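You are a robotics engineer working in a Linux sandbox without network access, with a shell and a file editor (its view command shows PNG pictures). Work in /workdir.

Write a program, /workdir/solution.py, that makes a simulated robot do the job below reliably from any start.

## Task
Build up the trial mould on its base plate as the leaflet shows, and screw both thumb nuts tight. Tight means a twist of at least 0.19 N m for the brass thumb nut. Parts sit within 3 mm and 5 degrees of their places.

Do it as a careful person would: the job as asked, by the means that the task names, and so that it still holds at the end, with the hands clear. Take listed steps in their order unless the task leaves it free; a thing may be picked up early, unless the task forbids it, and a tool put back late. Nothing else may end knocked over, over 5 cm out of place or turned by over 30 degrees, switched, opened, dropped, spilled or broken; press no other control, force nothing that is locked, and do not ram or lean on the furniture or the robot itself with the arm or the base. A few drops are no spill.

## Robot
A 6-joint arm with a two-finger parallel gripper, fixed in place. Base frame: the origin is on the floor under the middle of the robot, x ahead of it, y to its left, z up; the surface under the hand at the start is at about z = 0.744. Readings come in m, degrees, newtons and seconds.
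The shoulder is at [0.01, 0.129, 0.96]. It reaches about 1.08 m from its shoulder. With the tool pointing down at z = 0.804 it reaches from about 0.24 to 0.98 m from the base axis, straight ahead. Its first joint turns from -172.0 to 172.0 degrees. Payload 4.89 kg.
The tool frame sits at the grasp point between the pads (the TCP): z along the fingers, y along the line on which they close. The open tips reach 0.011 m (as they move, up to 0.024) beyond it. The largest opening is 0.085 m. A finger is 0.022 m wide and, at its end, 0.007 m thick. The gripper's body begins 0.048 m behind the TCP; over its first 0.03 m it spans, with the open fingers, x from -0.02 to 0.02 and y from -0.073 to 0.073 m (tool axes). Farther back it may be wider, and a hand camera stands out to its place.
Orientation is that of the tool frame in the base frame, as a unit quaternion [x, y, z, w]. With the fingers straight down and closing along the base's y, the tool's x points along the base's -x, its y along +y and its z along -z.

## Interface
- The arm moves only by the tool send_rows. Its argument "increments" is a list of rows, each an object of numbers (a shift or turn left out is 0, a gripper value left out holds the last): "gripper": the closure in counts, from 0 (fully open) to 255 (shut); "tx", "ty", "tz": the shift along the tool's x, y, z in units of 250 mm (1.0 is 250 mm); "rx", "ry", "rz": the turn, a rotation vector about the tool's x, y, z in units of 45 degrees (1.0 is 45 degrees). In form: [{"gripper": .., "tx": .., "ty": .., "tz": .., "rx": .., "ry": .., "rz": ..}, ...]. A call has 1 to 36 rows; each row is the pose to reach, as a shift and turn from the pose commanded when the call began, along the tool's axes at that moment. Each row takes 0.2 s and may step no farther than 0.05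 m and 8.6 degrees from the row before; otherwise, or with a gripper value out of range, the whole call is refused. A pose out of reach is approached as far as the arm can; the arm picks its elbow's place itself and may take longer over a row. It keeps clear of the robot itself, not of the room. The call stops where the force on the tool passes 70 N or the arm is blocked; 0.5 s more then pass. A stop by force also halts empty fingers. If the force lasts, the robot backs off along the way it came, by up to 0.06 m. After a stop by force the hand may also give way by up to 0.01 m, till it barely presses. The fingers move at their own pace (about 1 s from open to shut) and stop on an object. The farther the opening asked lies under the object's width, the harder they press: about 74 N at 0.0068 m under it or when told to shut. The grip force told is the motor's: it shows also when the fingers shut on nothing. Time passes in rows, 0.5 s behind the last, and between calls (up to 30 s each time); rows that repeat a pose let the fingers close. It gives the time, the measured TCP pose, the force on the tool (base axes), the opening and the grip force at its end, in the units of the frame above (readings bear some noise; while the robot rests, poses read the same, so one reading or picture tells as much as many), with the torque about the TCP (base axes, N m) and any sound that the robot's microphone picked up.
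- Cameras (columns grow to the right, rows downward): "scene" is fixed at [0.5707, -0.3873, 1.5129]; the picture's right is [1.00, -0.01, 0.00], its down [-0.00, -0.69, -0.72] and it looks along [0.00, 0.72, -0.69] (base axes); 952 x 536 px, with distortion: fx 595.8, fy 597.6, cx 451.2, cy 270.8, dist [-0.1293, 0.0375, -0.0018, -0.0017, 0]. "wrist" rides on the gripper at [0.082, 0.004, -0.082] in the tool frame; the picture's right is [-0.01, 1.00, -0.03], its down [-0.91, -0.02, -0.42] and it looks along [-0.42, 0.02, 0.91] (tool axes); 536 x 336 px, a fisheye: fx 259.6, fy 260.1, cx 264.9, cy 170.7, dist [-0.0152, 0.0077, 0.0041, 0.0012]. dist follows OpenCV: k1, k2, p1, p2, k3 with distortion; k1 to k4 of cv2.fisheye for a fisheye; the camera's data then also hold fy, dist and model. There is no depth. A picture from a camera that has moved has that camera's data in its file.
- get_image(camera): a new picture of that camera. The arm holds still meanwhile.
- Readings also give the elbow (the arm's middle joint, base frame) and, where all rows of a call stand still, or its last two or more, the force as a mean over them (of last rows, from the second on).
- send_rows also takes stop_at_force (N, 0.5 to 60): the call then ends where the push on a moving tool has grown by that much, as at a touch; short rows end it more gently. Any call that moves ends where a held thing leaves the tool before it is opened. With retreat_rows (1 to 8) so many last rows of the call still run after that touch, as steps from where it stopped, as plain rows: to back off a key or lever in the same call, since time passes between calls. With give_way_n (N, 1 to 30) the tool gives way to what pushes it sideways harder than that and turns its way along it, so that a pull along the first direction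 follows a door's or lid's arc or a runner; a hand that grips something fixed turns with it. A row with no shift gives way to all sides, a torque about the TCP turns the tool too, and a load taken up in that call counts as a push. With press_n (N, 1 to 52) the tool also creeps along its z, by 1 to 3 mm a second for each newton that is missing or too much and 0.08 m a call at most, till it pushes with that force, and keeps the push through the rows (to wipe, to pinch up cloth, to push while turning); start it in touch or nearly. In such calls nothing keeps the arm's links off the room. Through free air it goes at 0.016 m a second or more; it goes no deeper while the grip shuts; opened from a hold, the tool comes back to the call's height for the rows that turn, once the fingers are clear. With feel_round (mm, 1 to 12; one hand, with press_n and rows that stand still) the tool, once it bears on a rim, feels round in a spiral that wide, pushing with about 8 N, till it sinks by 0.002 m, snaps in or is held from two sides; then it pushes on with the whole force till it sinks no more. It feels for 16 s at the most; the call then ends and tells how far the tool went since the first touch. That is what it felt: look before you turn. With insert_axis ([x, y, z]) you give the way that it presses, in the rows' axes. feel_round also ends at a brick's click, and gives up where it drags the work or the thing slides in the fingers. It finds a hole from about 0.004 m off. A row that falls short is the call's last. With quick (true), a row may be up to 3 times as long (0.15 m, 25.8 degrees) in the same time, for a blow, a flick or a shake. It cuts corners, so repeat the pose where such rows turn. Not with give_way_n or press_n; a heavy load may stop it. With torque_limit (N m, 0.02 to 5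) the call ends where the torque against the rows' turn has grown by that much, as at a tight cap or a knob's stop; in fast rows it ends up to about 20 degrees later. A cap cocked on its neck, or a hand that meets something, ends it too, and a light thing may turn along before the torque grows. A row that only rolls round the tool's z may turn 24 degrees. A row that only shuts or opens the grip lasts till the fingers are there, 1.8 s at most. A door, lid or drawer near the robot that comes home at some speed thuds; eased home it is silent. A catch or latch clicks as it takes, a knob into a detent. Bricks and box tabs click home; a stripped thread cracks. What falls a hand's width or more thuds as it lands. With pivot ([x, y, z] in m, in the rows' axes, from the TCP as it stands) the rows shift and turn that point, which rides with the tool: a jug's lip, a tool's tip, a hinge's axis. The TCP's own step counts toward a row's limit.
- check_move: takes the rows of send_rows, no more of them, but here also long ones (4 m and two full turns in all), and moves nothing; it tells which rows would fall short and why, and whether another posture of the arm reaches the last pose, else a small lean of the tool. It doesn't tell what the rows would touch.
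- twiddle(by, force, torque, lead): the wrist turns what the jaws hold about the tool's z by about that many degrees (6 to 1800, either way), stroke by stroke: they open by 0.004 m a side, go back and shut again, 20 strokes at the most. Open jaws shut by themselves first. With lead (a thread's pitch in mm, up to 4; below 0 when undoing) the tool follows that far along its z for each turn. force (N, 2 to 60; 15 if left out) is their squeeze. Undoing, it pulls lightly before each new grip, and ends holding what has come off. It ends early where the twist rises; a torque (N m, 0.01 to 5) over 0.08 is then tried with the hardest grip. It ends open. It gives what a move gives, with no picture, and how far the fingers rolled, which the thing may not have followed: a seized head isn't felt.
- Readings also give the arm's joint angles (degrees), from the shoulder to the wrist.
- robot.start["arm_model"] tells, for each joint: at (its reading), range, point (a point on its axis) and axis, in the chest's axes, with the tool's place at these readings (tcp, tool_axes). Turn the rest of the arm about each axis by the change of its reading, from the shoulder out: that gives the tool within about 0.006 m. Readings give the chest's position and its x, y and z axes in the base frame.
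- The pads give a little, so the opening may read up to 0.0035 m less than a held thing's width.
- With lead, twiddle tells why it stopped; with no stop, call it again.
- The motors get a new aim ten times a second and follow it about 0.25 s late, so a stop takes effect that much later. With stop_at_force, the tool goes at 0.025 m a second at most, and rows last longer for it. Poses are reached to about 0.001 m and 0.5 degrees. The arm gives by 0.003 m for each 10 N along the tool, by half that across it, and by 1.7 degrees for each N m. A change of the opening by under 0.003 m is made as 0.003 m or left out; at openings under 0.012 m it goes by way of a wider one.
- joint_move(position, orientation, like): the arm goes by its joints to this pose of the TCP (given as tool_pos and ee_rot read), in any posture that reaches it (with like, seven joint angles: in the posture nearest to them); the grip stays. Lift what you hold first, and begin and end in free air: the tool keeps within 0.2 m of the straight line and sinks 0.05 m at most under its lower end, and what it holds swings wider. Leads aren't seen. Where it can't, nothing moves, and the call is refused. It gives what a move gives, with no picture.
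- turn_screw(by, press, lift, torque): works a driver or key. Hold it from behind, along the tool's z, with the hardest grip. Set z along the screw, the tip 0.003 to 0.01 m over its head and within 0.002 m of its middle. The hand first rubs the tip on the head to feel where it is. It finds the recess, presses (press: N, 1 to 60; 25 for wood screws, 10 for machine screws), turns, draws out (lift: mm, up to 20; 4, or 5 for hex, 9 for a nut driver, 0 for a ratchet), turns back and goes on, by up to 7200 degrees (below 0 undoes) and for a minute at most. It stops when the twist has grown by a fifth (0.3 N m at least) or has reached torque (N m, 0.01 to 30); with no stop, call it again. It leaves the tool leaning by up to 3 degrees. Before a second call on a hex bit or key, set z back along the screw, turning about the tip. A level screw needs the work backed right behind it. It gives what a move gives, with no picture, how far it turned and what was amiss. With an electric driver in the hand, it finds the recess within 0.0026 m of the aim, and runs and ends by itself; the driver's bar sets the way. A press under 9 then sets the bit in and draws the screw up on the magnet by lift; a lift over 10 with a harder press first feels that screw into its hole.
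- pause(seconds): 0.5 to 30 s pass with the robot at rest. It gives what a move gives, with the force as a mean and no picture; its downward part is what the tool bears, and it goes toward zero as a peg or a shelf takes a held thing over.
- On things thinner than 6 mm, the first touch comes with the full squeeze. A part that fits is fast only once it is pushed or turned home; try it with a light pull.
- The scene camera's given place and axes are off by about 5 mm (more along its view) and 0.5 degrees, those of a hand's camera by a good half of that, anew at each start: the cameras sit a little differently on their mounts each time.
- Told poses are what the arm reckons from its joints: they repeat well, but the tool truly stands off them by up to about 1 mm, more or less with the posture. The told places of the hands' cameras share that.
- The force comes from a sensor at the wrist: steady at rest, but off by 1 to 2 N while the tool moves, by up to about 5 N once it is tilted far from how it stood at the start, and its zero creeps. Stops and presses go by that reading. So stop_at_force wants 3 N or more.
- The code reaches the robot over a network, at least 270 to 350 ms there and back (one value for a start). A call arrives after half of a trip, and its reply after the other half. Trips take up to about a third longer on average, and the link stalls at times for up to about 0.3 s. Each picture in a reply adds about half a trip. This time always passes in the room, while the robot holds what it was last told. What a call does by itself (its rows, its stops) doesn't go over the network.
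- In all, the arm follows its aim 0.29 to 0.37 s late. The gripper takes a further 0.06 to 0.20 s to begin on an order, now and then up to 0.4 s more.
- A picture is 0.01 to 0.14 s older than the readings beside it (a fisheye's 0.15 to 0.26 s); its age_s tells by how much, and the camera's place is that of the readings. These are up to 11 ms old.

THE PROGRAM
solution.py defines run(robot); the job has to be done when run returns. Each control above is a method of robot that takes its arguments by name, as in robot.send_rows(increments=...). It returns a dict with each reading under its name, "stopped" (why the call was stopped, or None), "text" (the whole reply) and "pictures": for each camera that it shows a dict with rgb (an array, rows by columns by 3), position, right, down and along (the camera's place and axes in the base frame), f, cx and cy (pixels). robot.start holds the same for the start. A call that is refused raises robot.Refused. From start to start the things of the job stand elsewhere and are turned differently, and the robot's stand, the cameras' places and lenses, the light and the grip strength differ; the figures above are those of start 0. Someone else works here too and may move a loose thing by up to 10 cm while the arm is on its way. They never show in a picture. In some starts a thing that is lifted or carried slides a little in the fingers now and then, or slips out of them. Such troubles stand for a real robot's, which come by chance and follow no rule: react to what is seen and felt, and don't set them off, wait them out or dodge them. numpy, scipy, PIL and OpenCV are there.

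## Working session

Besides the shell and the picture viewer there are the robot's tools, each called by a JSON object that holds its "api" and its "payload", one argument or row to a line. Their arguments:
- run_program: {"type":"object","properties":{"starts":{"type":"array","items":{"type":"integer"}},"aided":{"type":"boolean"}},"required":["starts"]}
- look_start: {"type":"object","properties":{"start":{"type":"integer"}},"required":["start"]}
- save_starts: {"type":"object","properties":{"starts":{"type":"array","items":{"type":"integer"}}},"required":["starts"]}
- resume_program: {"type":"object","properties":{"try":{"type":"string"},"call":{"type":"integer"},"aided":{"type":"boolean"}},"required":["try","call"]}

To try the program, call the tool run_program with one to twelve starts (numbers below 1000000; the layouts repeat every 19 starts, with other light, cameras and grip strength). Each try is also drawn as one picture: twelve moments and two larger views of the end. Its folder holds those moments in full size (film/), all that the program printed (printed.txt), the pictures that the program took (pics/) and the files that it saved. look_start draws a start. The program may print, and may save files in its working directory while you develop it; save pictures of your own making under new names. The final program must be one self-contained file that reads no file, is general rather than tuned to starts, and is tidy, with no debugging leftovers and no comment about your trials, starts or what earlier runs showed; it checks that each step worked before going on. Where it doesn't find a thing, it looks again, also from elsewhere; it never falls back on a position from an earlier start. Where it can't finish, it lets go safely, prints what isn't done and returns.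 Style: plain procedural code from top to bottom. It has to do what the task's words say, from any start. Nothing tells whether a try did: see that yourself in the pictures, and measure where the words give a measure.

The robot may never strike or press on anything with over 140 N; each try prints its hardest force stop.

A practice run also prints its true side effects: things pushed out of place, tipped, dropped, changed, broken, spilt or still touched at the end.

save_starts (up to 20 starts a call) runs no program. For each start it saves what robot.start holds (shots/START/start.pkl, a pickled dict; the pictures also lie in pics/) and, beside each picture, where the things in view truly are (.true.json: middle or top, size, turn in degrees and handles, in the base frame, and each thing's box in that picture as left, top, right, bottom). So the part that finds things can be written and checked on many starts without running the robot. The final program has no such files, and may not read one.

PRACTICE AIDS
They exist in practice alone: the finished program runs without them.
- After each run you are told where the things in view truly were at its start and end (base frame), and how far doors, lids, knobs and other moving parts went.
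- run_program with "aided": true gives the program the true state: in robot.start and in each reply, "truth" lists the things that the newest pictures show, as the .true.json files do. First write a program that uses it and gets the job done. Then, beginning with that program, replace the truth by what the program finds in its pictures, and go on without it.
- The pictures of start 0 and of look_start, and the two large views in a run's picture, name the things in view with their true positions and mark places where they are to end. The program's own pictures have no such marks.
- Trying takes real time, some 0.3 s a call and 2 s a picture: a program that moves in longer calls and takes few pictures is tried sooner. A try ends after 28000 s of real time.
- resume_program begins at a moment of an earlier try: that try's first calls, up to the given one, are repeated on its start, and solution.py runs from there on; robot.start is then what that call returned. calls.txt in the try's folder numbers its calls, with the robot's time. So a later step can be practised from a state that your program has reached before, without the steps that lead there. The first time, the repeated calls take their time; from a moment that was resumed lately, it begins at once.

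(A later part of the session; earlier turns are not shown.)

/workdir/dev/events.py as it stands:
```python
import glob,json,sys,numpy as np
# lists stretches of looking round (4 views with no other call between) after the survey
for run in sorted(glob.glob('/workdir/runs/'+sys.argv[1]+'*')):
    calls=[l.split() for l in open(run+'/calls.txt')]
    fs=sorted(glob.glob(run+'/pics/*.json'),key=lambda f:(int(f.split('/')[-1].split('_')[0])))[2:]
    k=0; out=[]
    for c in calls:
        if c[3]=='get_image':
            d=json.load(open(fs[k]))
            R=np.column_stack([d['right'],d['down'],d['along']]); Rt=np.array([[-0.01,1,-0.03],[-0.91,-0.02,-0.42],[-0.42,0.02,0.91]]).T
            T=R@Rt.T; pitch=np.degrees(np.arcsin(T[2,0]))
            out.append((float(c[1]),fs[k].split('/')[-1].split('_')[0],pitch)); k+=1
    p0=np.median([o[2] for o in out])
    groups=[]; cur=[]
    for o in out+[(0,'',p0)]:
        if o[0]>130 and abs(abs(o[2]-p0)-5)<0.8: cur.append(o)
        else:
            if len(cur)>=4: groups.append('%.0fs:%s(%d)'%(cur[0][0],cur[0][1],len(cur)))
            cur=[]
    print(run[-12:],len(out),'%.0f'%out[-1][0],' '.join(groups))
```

```bash
cd /workdir; diff dev/v025.py solution.py | grep '^>' | cut -c3- | sed -n 1,175p
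```

```text
from itertools import product, takewhile
FINE_PITCH = 4.0  # of points on the hand between which no post or pin can pass
RETRY_COST = 150.0  # of a grasp or push that is like one that has failed
    if opening is not None:
        STATE["shut"] = opening == 0
                 mounts=[], loose=[], fitted=[], unsure=[], held=None, shut=False)
def hand_balls(opening, held=None, pitch=14):
    points = [block_points(middle, half, min(8, pitch) if half[0] < 15 else pitch) for middle, half, _ in fingers]
    points += [block_points(middle, half, pitch) for middle, half, _ in blocks_of(HAND)]
    """Goes to the goal over the things on the way; a held part is kept as low as they allow. True if it got there."""
    solids, hand = solids_of(known_things()), hand_balls(STATE["opening"], STATE["held"])
    if opening is not None:
        count = int(np.ceil(abs(opening - STATE["opening"]) / 30))
        hand = np.vstack([hand_balls(width) for width in np.linspace(opening, STATE["opening"], count + 1)])
    climbs = np.array([list(climb(way)), list(climb(way[::-1]))[::-1]])
    heights = climbs.min(0) if STATE["held"] else climbs.max(0)
    shares, lifts, tips = (0, 0.3, -0.3, 0.6, -0.6, 0.85, -0.85), (0, 1.5, 5), (0, 12) if abs(slope) > 20.5 else (0,)
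    if is_round(kind) and is_upright(pose):
        shares, lifts = (0, 0.5, -0.5, 0.9, -0.9, 1.2, -1.2), (0, 1.5, 5, 11)
    shares, lifts = (0,) if plain else shares, (0,) if stands(part) else lifts
    for pitch, share, lift, tipped in product(pitches, shares, lifts, tips):
    if gaps_to(solids, apply(pose, hand[hand[:, 2] > 8, :3])).min() < 0.2:
    if to_things < 0.2:
        return np.inf
    return 1.5 * max(0, 10 - to_things) ** 2 + 400 * max(0, 1 - to_things) + 0.08 * max(0, 40 - to_clutter) ** 2
def shuts_freely(grasp, opening, solids):
    pad = block_points([0, 0, tip_reach(grasp["width"]) - 20], [11.5, 0.01, 19], 3)
    widths = np.arange(grasp["width"] + 3, opening, 8)
    pads = np.vstack([pad + [0, side * width / 2, 0] for side in (-1, 1) for width in widths])
            for play, for_play in ((14, 0), (7, 7), (4, 100)):
                    hands[opening] = hand_balls(opening), hand_balls(opening, pitch=FINE_PITCH)
                rough, fine = hands[opening]
                cost = grasp["cost"] + for_play + abs(arm_posture(pose)["roll"] - 60) / 100
                if cost >= best["cost"] or cost + crowding(pose, rough, solids) >= best["cost"]:
                    continue
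                cost += crowding(pose, fine, solids)
                if cost < best["cost"] and gaps(pose, fine, itself)[0] > 1 and shuts_freely(grasp, opening, solids):
def rise_clear(part, tool, opening):
    """The same shift, made longer till the hand is also clear of all that stands round the part."""
    rise, hand, solids = rise_over(part, tool), hand_balls(opening, pitch=FINE_PITCH), solids_of(known_things())
    while gaps(within_reach(shifted(tool, rise)), hand, solids)[0] < 12:
        rise[2] += 5
    return rise


    kind, rise, standing = part["kind"], rise_clear(part, grasp["pose"], grasp["opening"]), stands(part)
            STATE["held"] = {"kind": kind, "pose": held, "opening": min(STATE["opening"], grasp["width"]),
    STATE["held"] = None
    set_opening(min(OPEN, STATE["opening"] + play))
def push_choices(part):
    """(cost, heading, spot to push at) for pushes that take the part toward free room, in a new direction."""
    points, middle, others = points_of(part), spot_of(part), solids_of(known_things(but=part))
        if from_map("edge", [middle + 45 * axes[:, 0]])[0] < 60:
            continue
        hindered += (spare_now - spare_then) / 4 + RETRY_COST * failures_like(part, frame(middle, axes))
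            if len(lane):
                rear = lane[:, 0].min()
                heights = lane[lane[:, 0] < rear + 4, 2]
                yield hindered + abs(aside), heading, middle + axes @ [rear, aside, heights.min() + 1.5]
                if np.ptp(heights) > 12:
                    yield hindered + abs(aside) + 60, heading, middle + axes @ [rear, aside, heights.max() - 5]


def push_start(spot, heading, axes, finger):
    """The tool pose just short of the spot, for a push with the shut fingers (0) or with one open finger (1, -1)."""
    opening, forward = OPEN * abs(finger), rot("z", heading)[:, 0]
    pose = grasp_pose(spot + finger * (OPEN / 2 + 4) * axes[:, 1], axes, opening, spot[2])
    tips = np.vstack([block_points(middle, half, 4) for middle, half, _ in blocks_of(finger_shape(opening, 0))
                      if middle[2] > -20])
    tips = apply(pose, tips[finger * tips[:, 1] <= 0]) - spot
    return shifted(pose, -((tips[tips[:, 2] < 10] @ forward).max() + 3) * forward)


def plan_nudge(part):
    """The heading, the opening and the tool's poses for a push with the finger tips, or None."""
    others, solids = solids_of(known_things(but=part)), solids_of(known_things())
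    hands = [hand_balls(opening, pitch=FINE_PITCH) for opening in (0, OPEN)]
    choices = [(cost + abs(pitch) + 30 * abs(finger), spot, heading, pointing(heading + turn, pitch), finger)
               for cost, heading, spot in push_choices(part) for pitch in (0, 25, -25, -38, 45, 56)
               for turn, finger in product((0, 90, 180, 270), (0, 1, -1)) if not (finger and turn % 180)]
    least, plan = np.inf, None
    for cost, spot, heading, axes, finger in sorted(choices, key=lambda choice: choice[0]):
        if cost >= least or not reachable(frame(spot, axes)):
            continue
        start, hand = push_start(spot, heading, axes, finger), hands[abs(finger)]
        if reachable(shifted(start, [0, 0, 50])) and crowding(start, hand, solids) < 250:
            way = (shifted(start, rot("z", heading) @ [step, 0, 0]) for step in range(0, 46, 3))
            way = list(takewhile(lambda pose: reachable(pose) and crowding(pose, hand, others) < 250, way))
            cost += 25 * max(0, 9 - len(way))
            if len(way) > 3 and cost < least:
                least, plan = cost, (heading, OPEN * abs(finger), way)
    return plan
        heading, opening, way = plan
        part.setdefault("failed", []).append(frame(spot_of(part), rot("z", heading)))
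        over = within_reach(shifted(way[0], rise_clear(part, way[0], opening)))
        if travel(over, opening) and move(way[0], step=5, stop_at_force=6):
            send(way[1:], stop_at_force=12)
        move(within_reach(at_height(STATE["aim"], over[2, 3])), step=5, stop_at_force=25)
    if len(part.get("failed", [])) % 4 == 3 and nudge(part):
        return False
    if STATE["shut"]:  # fingers that have lost their part may have shut on something else
        let_go()
    if STATE["shut"]:
```

```bash
cd /workdir; cp solution.py dev/v028.py
```

```text
(no output)
```

{"api": "run_program", "payload": {
  "starts": [212,213,214,215,216,217,218,219,220,221,222,223]
}}

```text
start 212: the program ran to its end; ended at 1362 s after 509 calls; force stops 0; side effects: none; picture: runs/028_start212/film.png
truly, at the start (base frame, m): black ejector plate middle [0.705, 0.653, 0.752], turned 161.0 degrees; red retainer plate middle [0.401, 0.563, 0.751], turned -114.0 degrees; silver core plate middle [0.325, 0.721, 0.756], turned 42.0 degrees; ejector pin middle [0.772, 0.471, 0.797], turned -148.0 degrees; ejector pin middle [0.801, 0.448, 0.797], turned 0.0 degrees; ejector pin middle [0.83, 0.426, 0.797], turned -34.0 degrees; ejector pin middle [0.859, 0.403, 0.797], turned 141.0 degrees; brass stop collar middle [0.714, 0.436, 0.751], turned 55.0 degrees; blue return spring middle [0.783, 0.141, 0.759], turned 139.0 degrees; grey riser block middle [0.518, 0.379, 0.777], turned -56.0 degrees; copper core insert middle [0.665, 0.242, 0.757], turned -10.0 degrees; black leader pin middle [0.819, 0.573, 0.771], turned -79.0 degrees; brass stop collar middle [0.84, 0.185, 0.751], turned 34.0 degrees; blue return spring middle [0.735, 0.344, 0.759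], turned 53.0 degrees; grey riser block middle [0.551, 0.291, 0.777], turned -77.0 degrees; copper core insert middle [0.599, 0.383, 0.757], turned -46.0 degrees
truly, at the end (base frame, m): black ejector plate middle [0.615, 0.542, 0.78], turned 133.0 degrees; red retainer plate middle [0.615, 0.542, 0.792], turned 133.0 degrees; silver core plate middle [0.614, 0.542, 0.837], turned -47.0 degrees; grey riser block middle [0.555, 0.605, 0.795], turned 132.0 degrees; copper core insert middle [0.632, 0.524, 0.849], turned -47.0 degrees; black leader pin middle [0.686, 0.491, 0.859], turned 104.0 degrees; grey riser block middle [0.673, 0.478, 0.795], turned -47.0 degrees; copper core insert middle [0.598, 0.56, 0.849], turned 133.0 degrees; black leader pin middle [0.543, 0.594, 0.859], turned 145.0 degrees; brass thumb nut middle [0.661, 0.467, 0.857], turned 131.0 degrees; brass thumb nut middle [0.568, 0.617, 0.857], turned 74.0 degrees; pin rack middle [0.846, 0.413, 0.756], turned -38.0 degrees; leaflet middle [0.791, 0.808, 0.876], turned -45.0 degrees

start 213: the program ran to its end; ended at 1502 s after 537 calls; force stops 0; side effects: none; picture: runs/028_start213/film.png
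truly, at the start (base frame, m): black ejector plate middle [0.355, 0.563, 0.756], turned -1.0 degrees; red retainer plate middle [0.426, 0.691, 0.755], turned 157.0 degrees; silver core plate middle [0.487, 0.81, 0.76], turned 128.0 degrees; ejector pin middle [0.77, 0.382, 0.798], turned -65.0 degrees; ejector pin middle [0.802, 0.37, 0.798], turned -122.0 degrees; ejector pin middle [0.835, 0.359, 0.798], turned -10.0 degrees; ejector pin middle [0.867, 0.347, 0.798], turned -145.0 degrees; brass stop collar middle [0.583, 0.463, 0.755], turned 114.0 degrees; blue return spring middle [0.909, 0.437, 0.763], turned -129.0 degrees; grey riser block middle [0.527, 0.453, 0.78], turned -15.0 degrees; copper core insert middle [0.584, 0.384, 0.76], turned -45.0 degrees; black leader pin middle [0.709, 0.239, 0.774], turned 14.0 degrees; brass stop collar middle [0.731, 0.28, 0.755], turned -166.0 degrees; blue return spring middle [1.003, 0.49, 0.763], turned 107.0 degrees; grey riser block middle [0.606, 0.65, 0.78], turned -176.0 degrees; copper core insert middle [0.736, 0.562, 0.76], turned -175.0 degrees
truly, at the end (base frame, m): black ejector plate middle [0.597, 0.537, 0.782], turned -43.0 degrees; red retainer plate middle [0.597, 0.537, 0.793], turned 137.0 degrees; silver core plate middle [0.598, 0.536, 0.836], turned 137.0 degrees; grey riser block middle [0.538, 0.592, 0.796], turned 136.0 degrees; copper core insert middle [0.581, 0.552, 0.846], turned 137.0 degrees; black leader pin middle [0.528, 0.58, 0.856], turned 110.0 degrees; grey riser block middle [0.657, 0.481, 0.796], turned -43.0 degrees; copper core insert middle [0.615, 0.521, 0.846], turned -43.0 degrees; black leader pin middle [0.668, 0.493, 0.856], turned -111.0 degrees; brass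 thumb nut middle [0.645, 0.469, 0.854], turned 9.0 degrees; brass thumb nut middle [0.549, 0.603, 0.854], turned 112.0 degrees; pin rack middle [0.853, 0.352, 0.76], turned -20.0 degrees; leaflet middle [0.774, 0.812, 0.885], turned -38.0 degrees

start 214: the program ran to its end; ended at 1306 s after 490 calls; force stops 0; side effects: none; picture: runs/028_start214/film.png
truly, at the start (base frame, m): black ejector plate middle [0.3, 0.564, 0.741], turned 54.0 degrees; red retainer plate middle [0.487, 0.701, 0.74], turned -84.0 degrees; silver core plate middle [0.157, 0.68, 0.745], turned 117.0 degrees; ejector pin middle [0.67, 0.409, 0.786], turned -51.0 degrees; ejector pin middle [0.692, 0.379, 0.786], turned -87.0 degrees; ejector pin middle [0.713, 0.349, 0.786], turned 10.0 degrees; ejector pin middle [0.734, 0.319, 0.786], turned 147.0 degrees; brass stop collar middle [0.836, 0.372, 0.74], turned 20.0 degrees; blue return spring middle [0.443, 0.308, 0.748], turned 144.0 degrees; grey riser block middle [0.368, 0.491, 0.766], turned -122.0 degrees; copper core insert middle [0.748, 0.149, 0.746], turned -75.0 degrees; black leader pin middle [0.823, 0.137, 0.76], turned 21.0 degrees; brass stop collar middle [0.359, 0.417, 0.74], turned -171.0 degrees; blue return spring middle [0.773, 0.472, 0.748], turned 76.0 degrees; grey riser block middle [0.609, 0.503, 0.766], turned -111.0 degrees; copper core insert middle [0.581, 0.275, 0.746], turned 5.0 degrees
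truly, at the end (base frame, m): black ejector plate middle [0.492, 0.502, 0.769], turned -47.0 degrees; red retainer plate middle [0.492, 0.503, 0.781], turned -46.0 degrees; silver core plate middle [0.493, 0.502, 0.826], turned 134.0 degrees; grey riser block middle [0.433, 0.566, 0.783], turned 133.0 degrees; copper core insert middle [0.51, 0.485, 0.838], turned -47.0 degrees; black leader pin middle [0.42, 0.553, 0.848], turned 125.0 degrees; grey riser block middle [0.552, 0.439, 0.783], turned -47.0 degrees; copper core insert middle [0.475, 0.521, 0.838], turned -46.0 degrees; black leader pin middle [0.565, 0.451, 0.848], turned 15.0 degrees; brass thumb nut middle [0.539, 0.428, 0.846], turned -90.0 degrees; brass thumb nut middle [0.445, 0.577, 0.846], turned -81.0 degrees; pin rack middle [0.725, 0.332, 0.745], turned -55.0 degrees; leaflet middle [0.708, 0.751, 0.86], turned -46.0 degrees

start 215: the program ran to its end; ended at 1250 s after 473 calls; force stops 0; side effects: none; picture: runs/028_start215/film.png
truly, at the start (base frame, m): black ejector plate middle [0.456, 0.295, 0.749], turned -114.0 degrees; red retainer plate middle [0.331, 0.687, 0.748], turned -55.0 degrees; silver core plate middle [0.242, 0.504, 0.753], turned 121.0 degrees; ejector pin middle [0.717, 0.323, 0.79], turned 77.0 degrees; ejector pin middle [0.751, 0.32, 0.79], turned -87.0 degrees; ejector pin middle [0.784, 0.318, 0.79], turned -141.0 degrees; ejector pin middle [0.818, 0.316, 0.79], turned 59.0 degrees; brass stop collar middle [0.597, 0.221, 0.748], turned -39.0 degrees; blue return spring middle [0.886, 0.131, 0.756], turned 32.0 degrees; grey riser block middle [0.391, 0.561, 0.772], turned 64.0 degrees; copper core insert middle [0.669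, 0.241, 0.753], turned -111.0 degrees; black leader pin middle [0.801, 0.077, 0.767], turned 16.0 degrees; brass stop collar middle [0.342, 0.37, 0.748], turned -105.0 degrees; blue return spring middle [0.567, 0.262, 0.756], turned 107.0 degrees; grey riser block middle [0.671, 0.421, 0.772], turned 125.0 degrees; copper core insert middle [0.586, 0.138, 0.753], turned 98.0 degrees
truly, at the end (base frame, m): black ejector plate middle [0.527, 0.424, 0.775], turned -43.0 degrees; red retainer plate middle [0.527, 0.424, 0.786], turned -43.0 degrees; silver core plate middle [0.527, 0.424, 0.827], turned 137.0 degrees; grey riser block middle [0.585, 0.37, 0.788], turned 137.0 degrees; copper core insert middle [0.543, 0.409, 0.837], turned -43.0 degrees; black leader pin middle [0.596, 0.382, 0.847], turned -57.0 degrees; grey riser block middle [0.468, 0.478, 0.788], turned -43.0 degrees; copper core insert middle [0.51, 0.44, 0.837], turned -43.0 degrees; black leader pin middle [0.457, 0.466, 0.847], turned -120.0 degrees; brass thumb nut middle [0.479, 0.489, 0.845], turned -6.0 degrees; brass thumb nut middle [0.574, 0.359, 0.845], turned 76.0 degrees; pin rack middle [0.803, 0.317, 0.753], turned -4.0 degrees; leaflet middle [0.707, 0.695, 0.873], turned -43.0 degrees

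start 216: the program ran to its end; ended at 1580 s after 582 calls; force stops 0; side effects: none; picture: runs/028_start216/film.png
truly, at the start (base frame, m): black ejector plate middle [0.676, 0.635, 0.755], turned 98.0 degrees; red retainer plate middle [0.474, 0.851, 0.754], turned -25.0 degrees; silver core plate middle [0.336, 0.727, 0.758], turned -30.0 degrees; ejector pin middle [0.709, 0.415, 0.793], turned -170.0 degrees; ejector pin middle [0.741, 0.413, 0.793], turned 118.0 degrees; ejector pin middle [0.772, 0.411, 0.793], turned 17.0 degrees; ejector pin middle [0.804, 0.41, 0.793], turned -119.0 degrees; brass stop collar middle [0.613, 0.675, 0.754], turned -156.0 degrees; blue return spring middle [0.853, 0.217, 0.761], turned -82.0 degrees; grey riser block middle [0.553, 0.344, 0.776], turned -97.0 degrees; copper core insert middle [0.458, 0.443, 0.759], turned 129.0 degrees; black leader pin middle [0.87, 0.301, 0.771], turned 160.0 degrees; brass stop collar middle [0.956, 0.381, 0.754], turned 19.0 degrees; blue return spring middle [0.793, 0.199, 0.761], turned 31.0 degrees; grey riser block middle [0.748, 0.297, 0.776], turned 156.0 degrees; copper core insert middle [0.534, 0.473, 0.759], turned 6.0 degrees
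truly, at the end (base frame, m): black ejector plate middle [0.57, 0.572, 0.779], turned 140.0 degrees; red retainer plate middle [0.57, 0.572, 0.789], turned -40.0 degrees; silver core plate middle [0.57, 0.572, 0.828], turned -40.0 degrees; grey riser block middle [0.627, 0.524, 0.791], turned -40.0 degrees; copper core insert middle [0.586, 0.559, 0.838], turned -40.0 degrees; black leader pin middle [0.637, 0.535, 0.847], turned 83.0 degrees; grey riser block middle [0.513, 0.62, 0.791], turned -41.0 degrees; copper core insert middle [0.554, 0.586, 0.838], turned -40.0 degrees; black leader pin middle [0.504, 0.609, 0.847], turned 113.0 degrees; brass thumb nut middle [0.522, 0.631, 0.845], turned 165.0 degrees; brass thumb nut middle [0.617, 0.513, 0.845], turned -167.0 degrees; pin rack middle [0.79, 0.41, 0.758], turned -3.0 degrees; leaflet middle [0.784, 0.807, 0.89], turned -38.0 degrees

start 217: the program ran to its end; ended at 1436 s after 518 calls; force stops 0; side effects: none; picture: runs/028_start217/film.png
truly, at the start (base frame, m): black ejector plate middle [0.395, 0.722, 0.738], turned -40.0 degrees; red retainer plate middle [0.468, 0.834, 0.737], turned -72.0 degrees; silver core plate middle [0.278, 0.621, 0.741], turned -40.0 degrees; ejector pin middle [0.737, 0.548, 0.776], turned 127.0 degrees; ejector pin middle [0.768, 0.542, 0.776], turned -46.0 degrees; ejector pin middle [0.799, 0.536, 0.776], turned -23.0 degrees; ejector pin middle [0.83, 0.529, 0.776], turned 55.0 degrees; brass stop collar middle [0.621, 0.753, 0.737], turned -85.0 degrees; blue return spring middle [0.585, 0.333, 0.744], turned 140.0 degrees; grey riser block middle [0.468, 0.556, 0.759], turned 165.0 degrees; copper core insert middle [0.757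, 0.475, 0.742], turned 59.0 degrees; black leader pin middle [0.902, 0.283, 0.754], turned 78.0 degrees; brass stop collar middle [0.67, 0.331, 0.737], turned -17.0 degrees; blue return spring middle [0.85, 0.172, 0.744], turned -56.0 degrees; grey riser block middle [0.666, 0.43, 0.759], turned -31.0 degrees; copper core insert middle [0.967, 0.394, 0.742], turned 22.0 degrees
truly, at the end (base frame, m): black ejector plate middle [0.561, 0.592, 0.762], turned -41.0 degrees; red retainer plate middle [0.561, 0.592, 0.772], turned -41.0 degrees; silver core plate middle [0.561, 0.592, 0.811], turned -41.0 degrees; grey riser block middle [0.505, 0.641, 0.774], turned -41.0 degrees; copper core insert middle [0.545, 0.606, 0.82], turned -41.0 degrees; black leader pin middle [0.496, 0.63, 0.829], turned 177.0 degrees; grey riser block middle [0.617, 0.543, 0.774], turned -41.0 degrees; copper core insert middle [0.578, 0.578, 0.82], turned 139.0 degrees; black leader pin middle [0.627, 0.555, 0.829], turned 3.0 degrees; brass thumb nut middle [0.515, 0.651, 0.827], turned 28.0 degrees; brass thumb nut middle [0.607, 0.532, 0.827], turned 31.0 degrees; pin rack middle [0.816, 0.532, 0.741], turned -11.0 degrees; leaflet middle [0.778, 0.804, 0.856], turned -39.0 degrees

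start 218: the program ran to its end; ended at 1492 s after 550 calls; force stops 0; side effects: none; picture: runs/028_start218/film.png
truly, at the start (base frame, m): black ejector plate middle [0.432, 0.831, 0.743], turned -34.0 degrees; red retainer plate middle [0.369, 0.478, 0.742], turned 121.0 degrees; silver core plate middle [0.284, 0.684, 0.747], turned -18.0 degrees; ejector pin middle [0.698, 0.421, 0.785], turned 47.0 degrees; ejector pin middle [0.726, 0.4, 0.785], turned 171.0 degrees; ejector pin middle [0.753, 0.379, 0.785], turned 17.0 degrees; ejector pin middle [0.781, 0.358, 0.785], turned 152.0 degrees; brass stop collar middle [0.451, 0.37, 0.742], turned 155.0 degrees; blue return spring middle [0.868, 0.198, 0.75], turned 171.0 degrees; grey riser block middle [0.502, 0.708, 0.767], turned -37.0 degrees; copper core insert middle [0.699, 0.22, 0.747], turned -16.0 degrees; black leader pin middle [0.571, 0.565, 0.761], turned -177.0 degrees; brass stop collar middle [0.952, 0.381, 0.742], turned -138.0 degrees; blue return spring middle [0.531, 0.398, 0.75], turned -135.0 degrees; grey riser block middle [0.559, 0.244, 0.767], turned -119.0 degrees; copper core insert middle [0.763, 0.481, 0.747], turned -10.0 degrees
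truly, at the end (base frame, m): black ejector plate middle [0.53, 0.523, 0.769], turned 134.0 degrees; red retainer plate middle [0.531, 0.523, 0.78], turned 134.0 degrees; silver core plate middle [0.53, 0.523, 0.823], turned -46.0 degrees; grey riser block middle [0.474, 0.582, 0.783], turned 134.0 degrees; copper core insert middle [0.547, 0.506, 0.834], turned -46.0 degrees; black leader pin middle [0.598, 0.476, 0.844], turned 9.0 degrees; grey riser block middle [0.587, 0.465, 0.783], turned -46.0 degrees; copper core insert middle [0.514, 0.541, 0.834], turned 134.0 degrees; black leader pin middle [0.462, 0.571, 0.844], turned -113.0 degrees; brass thumb nut middle [0.485, 0.593, 0.841], turned 28.0 degrees; brass thumb nut middle [0.575, 0.453, 0.841], turned 3.0 degrees; pin rack middle [0.769, 0.367, 0.747], turned -37.0 degrees; leaflet middle [0.768, 0.765, 0.868], turned -48.0 degrees

start 219: the program ran to its end; ended at 1341 s after 493 calls; force stops 0; side effects: none; picture: runs/028_start219/film.png
truly, at the start (base frame, m): black ejector plate middle [0.276, 0.648, 0.756], turned -43.0 degrees; red retainer plate middle [0.599, 0.692, 0.755], turned -78.0 degrees; silver core plate middle [0.437, 0.791, 0.76], turned -72.0 degrees; ejector pin middle [0.701, 0.444, 0.8], turned 94.0 degrees; ejector pin middle [0.732, 0.425, 0.8], turned 5.0 degrees; ejector pin middle [0.763, 0.406, 0.8], turned 104.0 degrees; ejector pin middle [0.793, 0.387, 0.8], turned 69.0 degrees; brass stop collar middle [0.718, 0.258, 0.755], turned 140.0 degrees; blue return spring middle [0.63, 0.386, 0.764], turned -9.0 degrees; grey riser block middle [0.571, 0.257, 0.781], turned 71.0 degrees; copper core insert middle [0.971, 0.366, 0.761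], turned -93.0 degrees; black leader pin middle [0.689, 0.513, 0.775], turned -138.0 degrees; brass stop collar middle [0.662, 0.199, 0.755], turned -119.0 degrees; blue return spring middle [0.675, 0.358, 0.764], turned 146.0 degrees; grey riser block middle [0.655, 0.279, 0.781], turned -55.0 degrees; copper core insert middle [0.512, 0.4, 0.761], turned -36.0 degrees
truly, at the end (base frame, m): black ejector plate middle [0.57, 0.555, 0.784], turned -46.0 degrees; red retainer plate middle [0.57, 0.555, 0.795], turned -46.0 degrees; silver core plate middle [0.57, 0.555, 0.84], turned -46.0 degrees; grey riser block middle [0.511, 0.616, 0.798], turned -46.0 degrees; copper core insert middle [0.587, 0.537, 0.851], turned -46.0 degrees; black leader pin middle [0.499, 0.604, 0.861], turned -114.0 degrees; grey riser block middle [0.629, 0.493, 0.798], turned -46.0 degrees; copper core insert middle [0.553, 0.573, 0.851], turned 134.0 degrees; black leader pin middle [0.64, 0.505, 0.861], turned -10.0 degrees; brass thumb nut middle [0.616, 0.481, 0.859], turned -106.0 degrees; brass thumb nut middle [0.523, 0.628, 0.859], turned 97.0 degrees; pin rack middle [0.78, 0.395, 0.76], turned -32.0 degrees; leaflet middle [0.769, 0.817, 0.882], turned -47.0 degrees

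start 220: the program ran to its end; ended at 1882 s after 675 calls; force stops 0; side effects: none; picture: runs/028_start220/film.png
truly, at the start (base frame, m): black ejector plate middle [0.374, 0.766, 0.751], turned -25.0 degrees; red retainer plate middle [0.467, 0.852, 0.75], turned 95.0 degrees; silver core plate middle [0.262, 0.702, 0.756], turned -42.0 degrees; ejector pin middle [0.752, 0.511, 0.796], turned 83.0 degrees; ejector pin middle [0.786, 0.499, 0.796], turned -75.0 degrees; ejector pin middle [0.821, 0.487, 0.796], turned -117.0 degrees; ejector pin middle [0.856, 0.475, 0.796], turned -56.0 degrees; brass stop collar middle [0.5, 0.5, 0.75], turned 125.0 degrees; blue return spring middle [0.705, 0.625, 0.759], turned 140.0 degrees; grey riser block middle [0.402, 0.606, 0.777], turned -77.0 degrees; copper core insert middle [0.717, 0.401, 0.756], turned -130.0 degrees; black leader pin middle [0.761, 0.639, 0.771], turned 100.0 degrees; brass stop collar middle [0.398, 0.49, 0.75], turned -83.0 degrees; blue return spring middle [0.838, 0.279, 0.759], turned 13.0 degrees; grey riser block middle [0.619, 0.501, 0.777], turned -117.0 degrees; copper core insert middle [0.56, 0.414, 0.756], turned -109.0 degrees
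truly, at the end (base frame, m): black ejector plate middle [0.541, 0.637, 0.779], turned -39.0 degrees; red retainer plate middle [0.541, 0.637, 0.791], turned 141.0 degrees; silver core plate middle [0.541, 0.637, 0.836], turned -39.0 degrees; grey riser block middle [0.474, 0.69, 0.794], turned 141.0 degrees; copper core insert middle [0.56, 0.621, 0.847], turned -39.0 degrees; black leader pin middle [0.619, 0.597, 0.858], turned -38.0 degrees; grey riser block middle [0.608, 0.583, 0.794], turned -39.0 degrees; copper core insert middle [0.522, 0.652, 0.847], turned 141.0 degrees; black leader pin middle [0.463, 0.677, 0.858], turned -16.0 degrees; brass thumb nut middle [0.484, 0.704, 0.856], turned -65.0 degrees; brass thumb nut middle [0.597, 0.57, 0.856], turned 106.0 degrees; leaflet middle [0.698, 0.925, 0.875], turned -32.0 degrees; pin rack middle [0.84, 0.48, 0.756], turned -19.0 degrees

start 221: the program ran to its end; ended at 1410 s after 512 calls; force stops 0; side effects: none; picture: runs/028_start221/film.png
truly, at the start (base frame, m): black ejector plate middle [0.453, 0.78, 0.746], turned -51.0 degrees; red retainer plate middle [0.576, 0.824, 0.745], turned -84.0 degrees; silver core plate middle [0.273, 0.739, 0.75], turned 113.0 degrees; ejector pin middle [0.769, 0.499, 0.786], turned 108.0 degrees; ejector pin middle [0.793, 0.478, 0.786], turned 140.0 degrees; ejector pin middle [0.818, 0.457, 0.786], turned -51.0 degrees; ejector pin middle [0.843, 0.437, 0.786], turned 126.0 degrees; brass stop collar middle [0.506, 0.465, 0.745], turned 71.0 degrees; blue return spring middle [0.697, 0.716, 0.753], turned 66.0 degrees; grey riser block middle [0.711, 0.45, 0.769], turned 18.0 degrees; copper core insert middle [0.833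, 0.363, 0.751], turned 60.0 degrees; black leader pin middle [0.643, 0.65, 0.763], turned -177.0 degrees; brass stop collar middle [0.516, 0.5, 0.745], turned 110.0 degrees; blue return spring middle [0.649, 0.244, 0.753], turned -162.0 degrees; grey riser block middle [0.426, 0.52, 0.769], turned -57.0 degrees; copper core insert middle [1.005, 0.39, 0.751], turned 105.0 degrees
truly, at the end (base frame, m): black ejector plate middle [0.607, 0.574, 0.771], turned -48.0 degrees; red retainer plate middle [0.608, 0.574, 0.782], turned -48.0 degrees; silver core plate middle [0.608, 0.574, 0.822], turned 132.0 degrees; grey riser block middle [0.658, 0.516, 0.784], turned 132.0 degrees; copper core insert middle [0.593, 0.59, 0.832], turned -48.0 degrees; black leader pin middle [0.669, 0.527, 0.841], turned 4.0 degrees; grey riser block middle [0.557, 0.631, 0.784], turned 132.0 degrees; copper core insert middle [0.622, 0.557, 0.832], turned 132.0 degrees; black leader pin middle [0.546, 0.621, 0.841], turned 153.0 degrees; brass thumb nut middle [0.647, 0.506, 0.839], turned 157.0 degrees; brass thumb nut middle [0.568, 0.641, 0.839], turned -21.0 degrees; pin rack middle [0.832, 0.446, 0.75], turned -40.0 degrees; leaflet middle [0.831, 0.792, 0.868], turned -47.0 degrees

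start 222: the program ran to its end; ended at 1281 s after 469 calls; force stops 0; side effects: none; picture: runs/028_start222/film.png
truly, at the start (base frame, m): black ejector plate middle [0.676, 0.639, 0.744], turned -87.0 degrees; red retainer plate middle [0.498, 0.673, 0.743], turned -32.0 degrees; silver core plate middle [0.377, 0.518, 0.748], turned 99.0 degrees; ejector pin middle [0.735, 0.333, 0.783], turned 141.0 degrees; ejector pin middle [0.759, 0.312, 0.783], turned 155.0 degrees; ejector pin middle [0.783, 0.291, 0.783], turned -122.0 degrees; ejector pin middle [0.807, 0.27, 0.783], turned -138.0 degrees; brass stop collar middle [0.927, 0.311, 0.743], turned -66.0 degrees; blue return spring middle [0.853, 0.158, 0.75], turned -52.0 degrees; grey riser block middle [0.77, 0.534, 0.766], turned 108.0 degrees; copper core insert middle [0.569, 0.367, 0.748], turned 67.0 degrees; black leader pin middle [0.734, 0.486, 0.761], turned -147.0 degrees; brass stop collar middle [0.66, 0.513, 0.743], turned -85.0 degrees; blue return spring middle [0.978, 0.189, 0.75], turned -59.0 degrees; grey riser block middle [0.658, 0.246, 0.766], turned 92.0 degrees; copper core insert middle [0.732, 0.226, 0.748], turned -57.0 degrees
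truly, at the end (base frame, m): black ejector plate middle [0.632, 0.446, 0.768], turned -46.0 degrees; red retainer plate middle [0.632, 0.446, 0.779], turned -46.0 degrees; silver core plate middle [0.632, 0.446, 0.818], turned 134.0 degrees; grey riser block middle [0.684, 0.392, 0.781], turned 134.0 degrees; copper core insert middle [0.647, 0.43, 0.828], turned 134.0 degrees; black leader pin middle [0.569, 0.49, 0.837], turned -74.0 degrees; grey riser block middle [0.58, 0.5, 0.781], turned -46.0 degrees; copper core insert middle [0.617, 0.462, 0.828], turned 134.0 degrees; black leader pin middle [0.695, 0.402, 0.837], turned -62.0 degrees; brass thumb nut middle [0.591, 0.511, 0.835], turned -149.0 degrees; brass thumb nut middle [0.673, 0.381, 0.835], turned -7.0 degrees; pin rack middle [0.797, 0.279, 0.748], turned -41.0 degrees; leaflet middle [0.835, 0.721, 0.865], turned -48.0 degrees

start 223: the program ran to its end; ended at 1308 s after 489 calls; force stops 0; side effects: none; picture: runs/028_start223/film.png
truly, at the start (base frame, m): black ejector plate middle [0.346, 0.708, 0.747], turned -130.0 degrees; red retainer plate middle [0.542, 0.693, 0.746], turned -20.0 degrees; silver core plate middle [0.302, 0.574, 0.751], turned -52.0 degrees; ejector pin middle [0.691, 0.518, 0.79], turned 84.0 degrees; ejector pin middle [0.717, 0.494, 0.79], turned 23.0 degrees; ejector pin middle [0.744, 0.47, 0.79], turned -26.0 degrees; ejector pin middle [0.77, 0.447, 0.79], turned -2.0 degrees; brass stop collar middle [0.64, 0.388, 0.746], turned -91.0 degrees; blue return spring middle [0.627, 0.603, 0.754], turned -91.0 degrees; grey riser block middle [0.578, 0.252, 0.772], turned -49.0 degrees; copper core insert middle [0.616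, 0.475, 0.752], turned 117.0 degrees; black leader pin middle [0.693, 0.598, 0.766], turned -116.0 degrees; brass stop collar middle [0.433, 0.442, 0.746], turned -64.0 degrees; blue return spring middle [0.811, 0.539, 0.754], turned -122.0 degrees; grey riser block middle [0.191, 0.586, 0.772], turned 83.0 degrees; copper core insert middle [0.395, 0.477, 0.752], turned -44.0 degrees
truly, at the end (base frame, m): black ejector plate middle [0.486, 0.579, 0.774], turned 137.0 degrees; red retainer plate middle [0.486, 0.579, 0.786], turned -42.0 degrees; silver core plate middle [0.486, 0.579, 0.83], turned -43.0 degrees; grey riser block middle [0.424, 0.635, 0.788], turned 137.0 degrees; copper core insert middle [0.504, 0.563, 0.841], turned 138.0 degrees; black leader pin middle [0.559, 0.534, 0.85], turned 101.0 degrees; grey riser block middle [0.548, 0.522, 0.788], turned 137.0 degrees; copper core insert middle [0.468, 0.595, 0.841], turned 137.0 degrees; black leader pin middle [0.413, 0.623, 0.85], turned -109.0 degrees; brass thumb nut middle [0.536, 0.51, 0.848], turned 168.0 degrees; brass thumb nut middle [0.436, 0.647, 0.848], turned 164.0 degrees; leaflet middle [0.689, 0.836, 0.872], turned -37.0 degrees; pin rack middle [0.759, 0.457, 0.751], turned -42.0 degrees; two-way radio middle [0.741, 0.345, 0.833], turned -170.0 degrees
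```

```bash
cd /workdir && cmp solution.py dev/v028.py && echo same && python3 dev/events.py 028 | head -100; ls; ls runs 2>/dev/null | tail -15
```

```text
same
028_start212 120 1360 411s:225(4) 769s:406(4) 1344s:552(4)
028_start213 124 1501 440s:235(4) 849s:430(4) 1484s:582(4)
028_start214 114 1305 436s:237(4) 1288s:531(4)
028_start215 110 1248 414s:226(4) 1231s:513(4)
028_start216 134 1579 459s:238(4) 538s:279(4) 893s:446(4) 1561s:628(4)
028_start217 121 1434 434s:232(4) 1349s:530(4) 1417s:562(4)
028_start218 127 1490 305s:156(4) 352s:180(4) 569s:300(4) 1473s:593(4)
028_start219 115 1339 426s:224(4) 1322s:535(4)
028_start220 159 1880 193s:097(8) 322s:163(4) 370s:188(4) 595s:305(6) 969s:466(4) 1415s:594(8) 1520s:634(4) 1863s:723(4)
028_start221 120 1408 438s:241(4) 1392s:555(4)
028_start222 112 1279 422s:230(4) 1262s:510(4)
028_start223 114 1306 430s:235(4) 1289s:531(4)
__pycache__
dev
pics
runs
shots
solution.py
src
start0
v
027_start208
027_start209
027_start211
028_start212
028_start213
028_start214
028_start215
028_start216
028_start217
028_start218
028_start219
028_start220
028_start221
028_start222
028_start223
```

```bash
cd /workdir; cat dev/events.py
```

```text
import glob,json,sys,numpy as np
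# lists stretches of looking round (4 views with no other call between) after the survey
for run in sorted(glob.glob('/workdir/runs/'+sys.argv[1]+'*')):
    calls=[l.split() for l in open(run+'/calls.txt')]
    fs=sorted(glob.glob(run+'/pics/*.json'),key=lambda f:(int(f.split('/')[-1].split('_')[0])))[2:]
    k=0; out=[]
    for c in calls:
        if c[3]=='get_image':
            d=json.load(open(fs[k]))
            R=np.column_stack([d['right'],d['down'],d['along']]); Rt=np.array([[-0.01,1,-0.03],[-0.91,-0.02,-0.42],[-0.42,0.02,0.91]]).T
            T=R@Rt.T; pitch=np.degrees(np.arcsin(T[2,0]))
            out.append((float(c[1]),fs[k].split('/')[-1].split('_')[0],pitch)); k+=1
    p0=np.median([o[2] for o in out])
    groups=[]; cur=[]
    for o in out+[(0,'',p0)]:
        if o[0]>130 and abs(abs(o[2]-p0)-5)<0.8: cur.append(o)
        else:
            if len(cur)>=4: groups.append('%.0fs:%s(%d)'%(cur[0][0],cur[0][1],len(cur)))
            cur=[]
    print(run[-12:],len(out),'%.0f'%out[-1][0],' '.join(groups))
```

```bash
cd /workdir && ls runs/028_start212 runs/028_start212/film && cat > /tmp/m.py <<'E'
import glob,cv2,numpy as np
ev={212:[406],213:[430],216:[279,446],217:[530],218:[156,180],220:[97,163,188,466,594,634]}
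rows=[]
for s,ids in ev.items():
    fs=sorted(glob.glob(f'/workdir/runs/028_start{s}/pics/*.png'),key=lambda f:int(f.split('/')[-1].split('_')[0]))
    n=[int(f.split('/')[-1].split('_')[0]) for f in fs]
    for i in ids:
        k=n.index(i); r=[]
        for f in fs[k-3:k+1]:
            im=cv2.resize(cv2.imread(f),(480,300)); cv2.putText(im,f'{s} '+f.split('/')[-1],(5,20),0,0.6,(0,255,255),2); r.append(im)
        rows.append(np.hstack(r))
for j in range(0,len(rows),4): cv2.imwrite(f'/workdir/v/ev028_{j//4}.png',np.vstack(rows[j:j+4]))
print(len(rows))
E
python3 /tmp/m.py; cat runs/028_start2*/printed.txt | head
```

```text
runs/028_start212:
calls.txt
film
film.png
pics
printed.txt
solution.py

runs/028_start212/film:
00_0s.png
01_37s.png
02_98s.png
03_158s.png
04_222s.png
05_311s.png
06_391s.png
07_550s.png
08_758s.png
09_1017s.png
10_1224s.png
11_1362s.png
13
```

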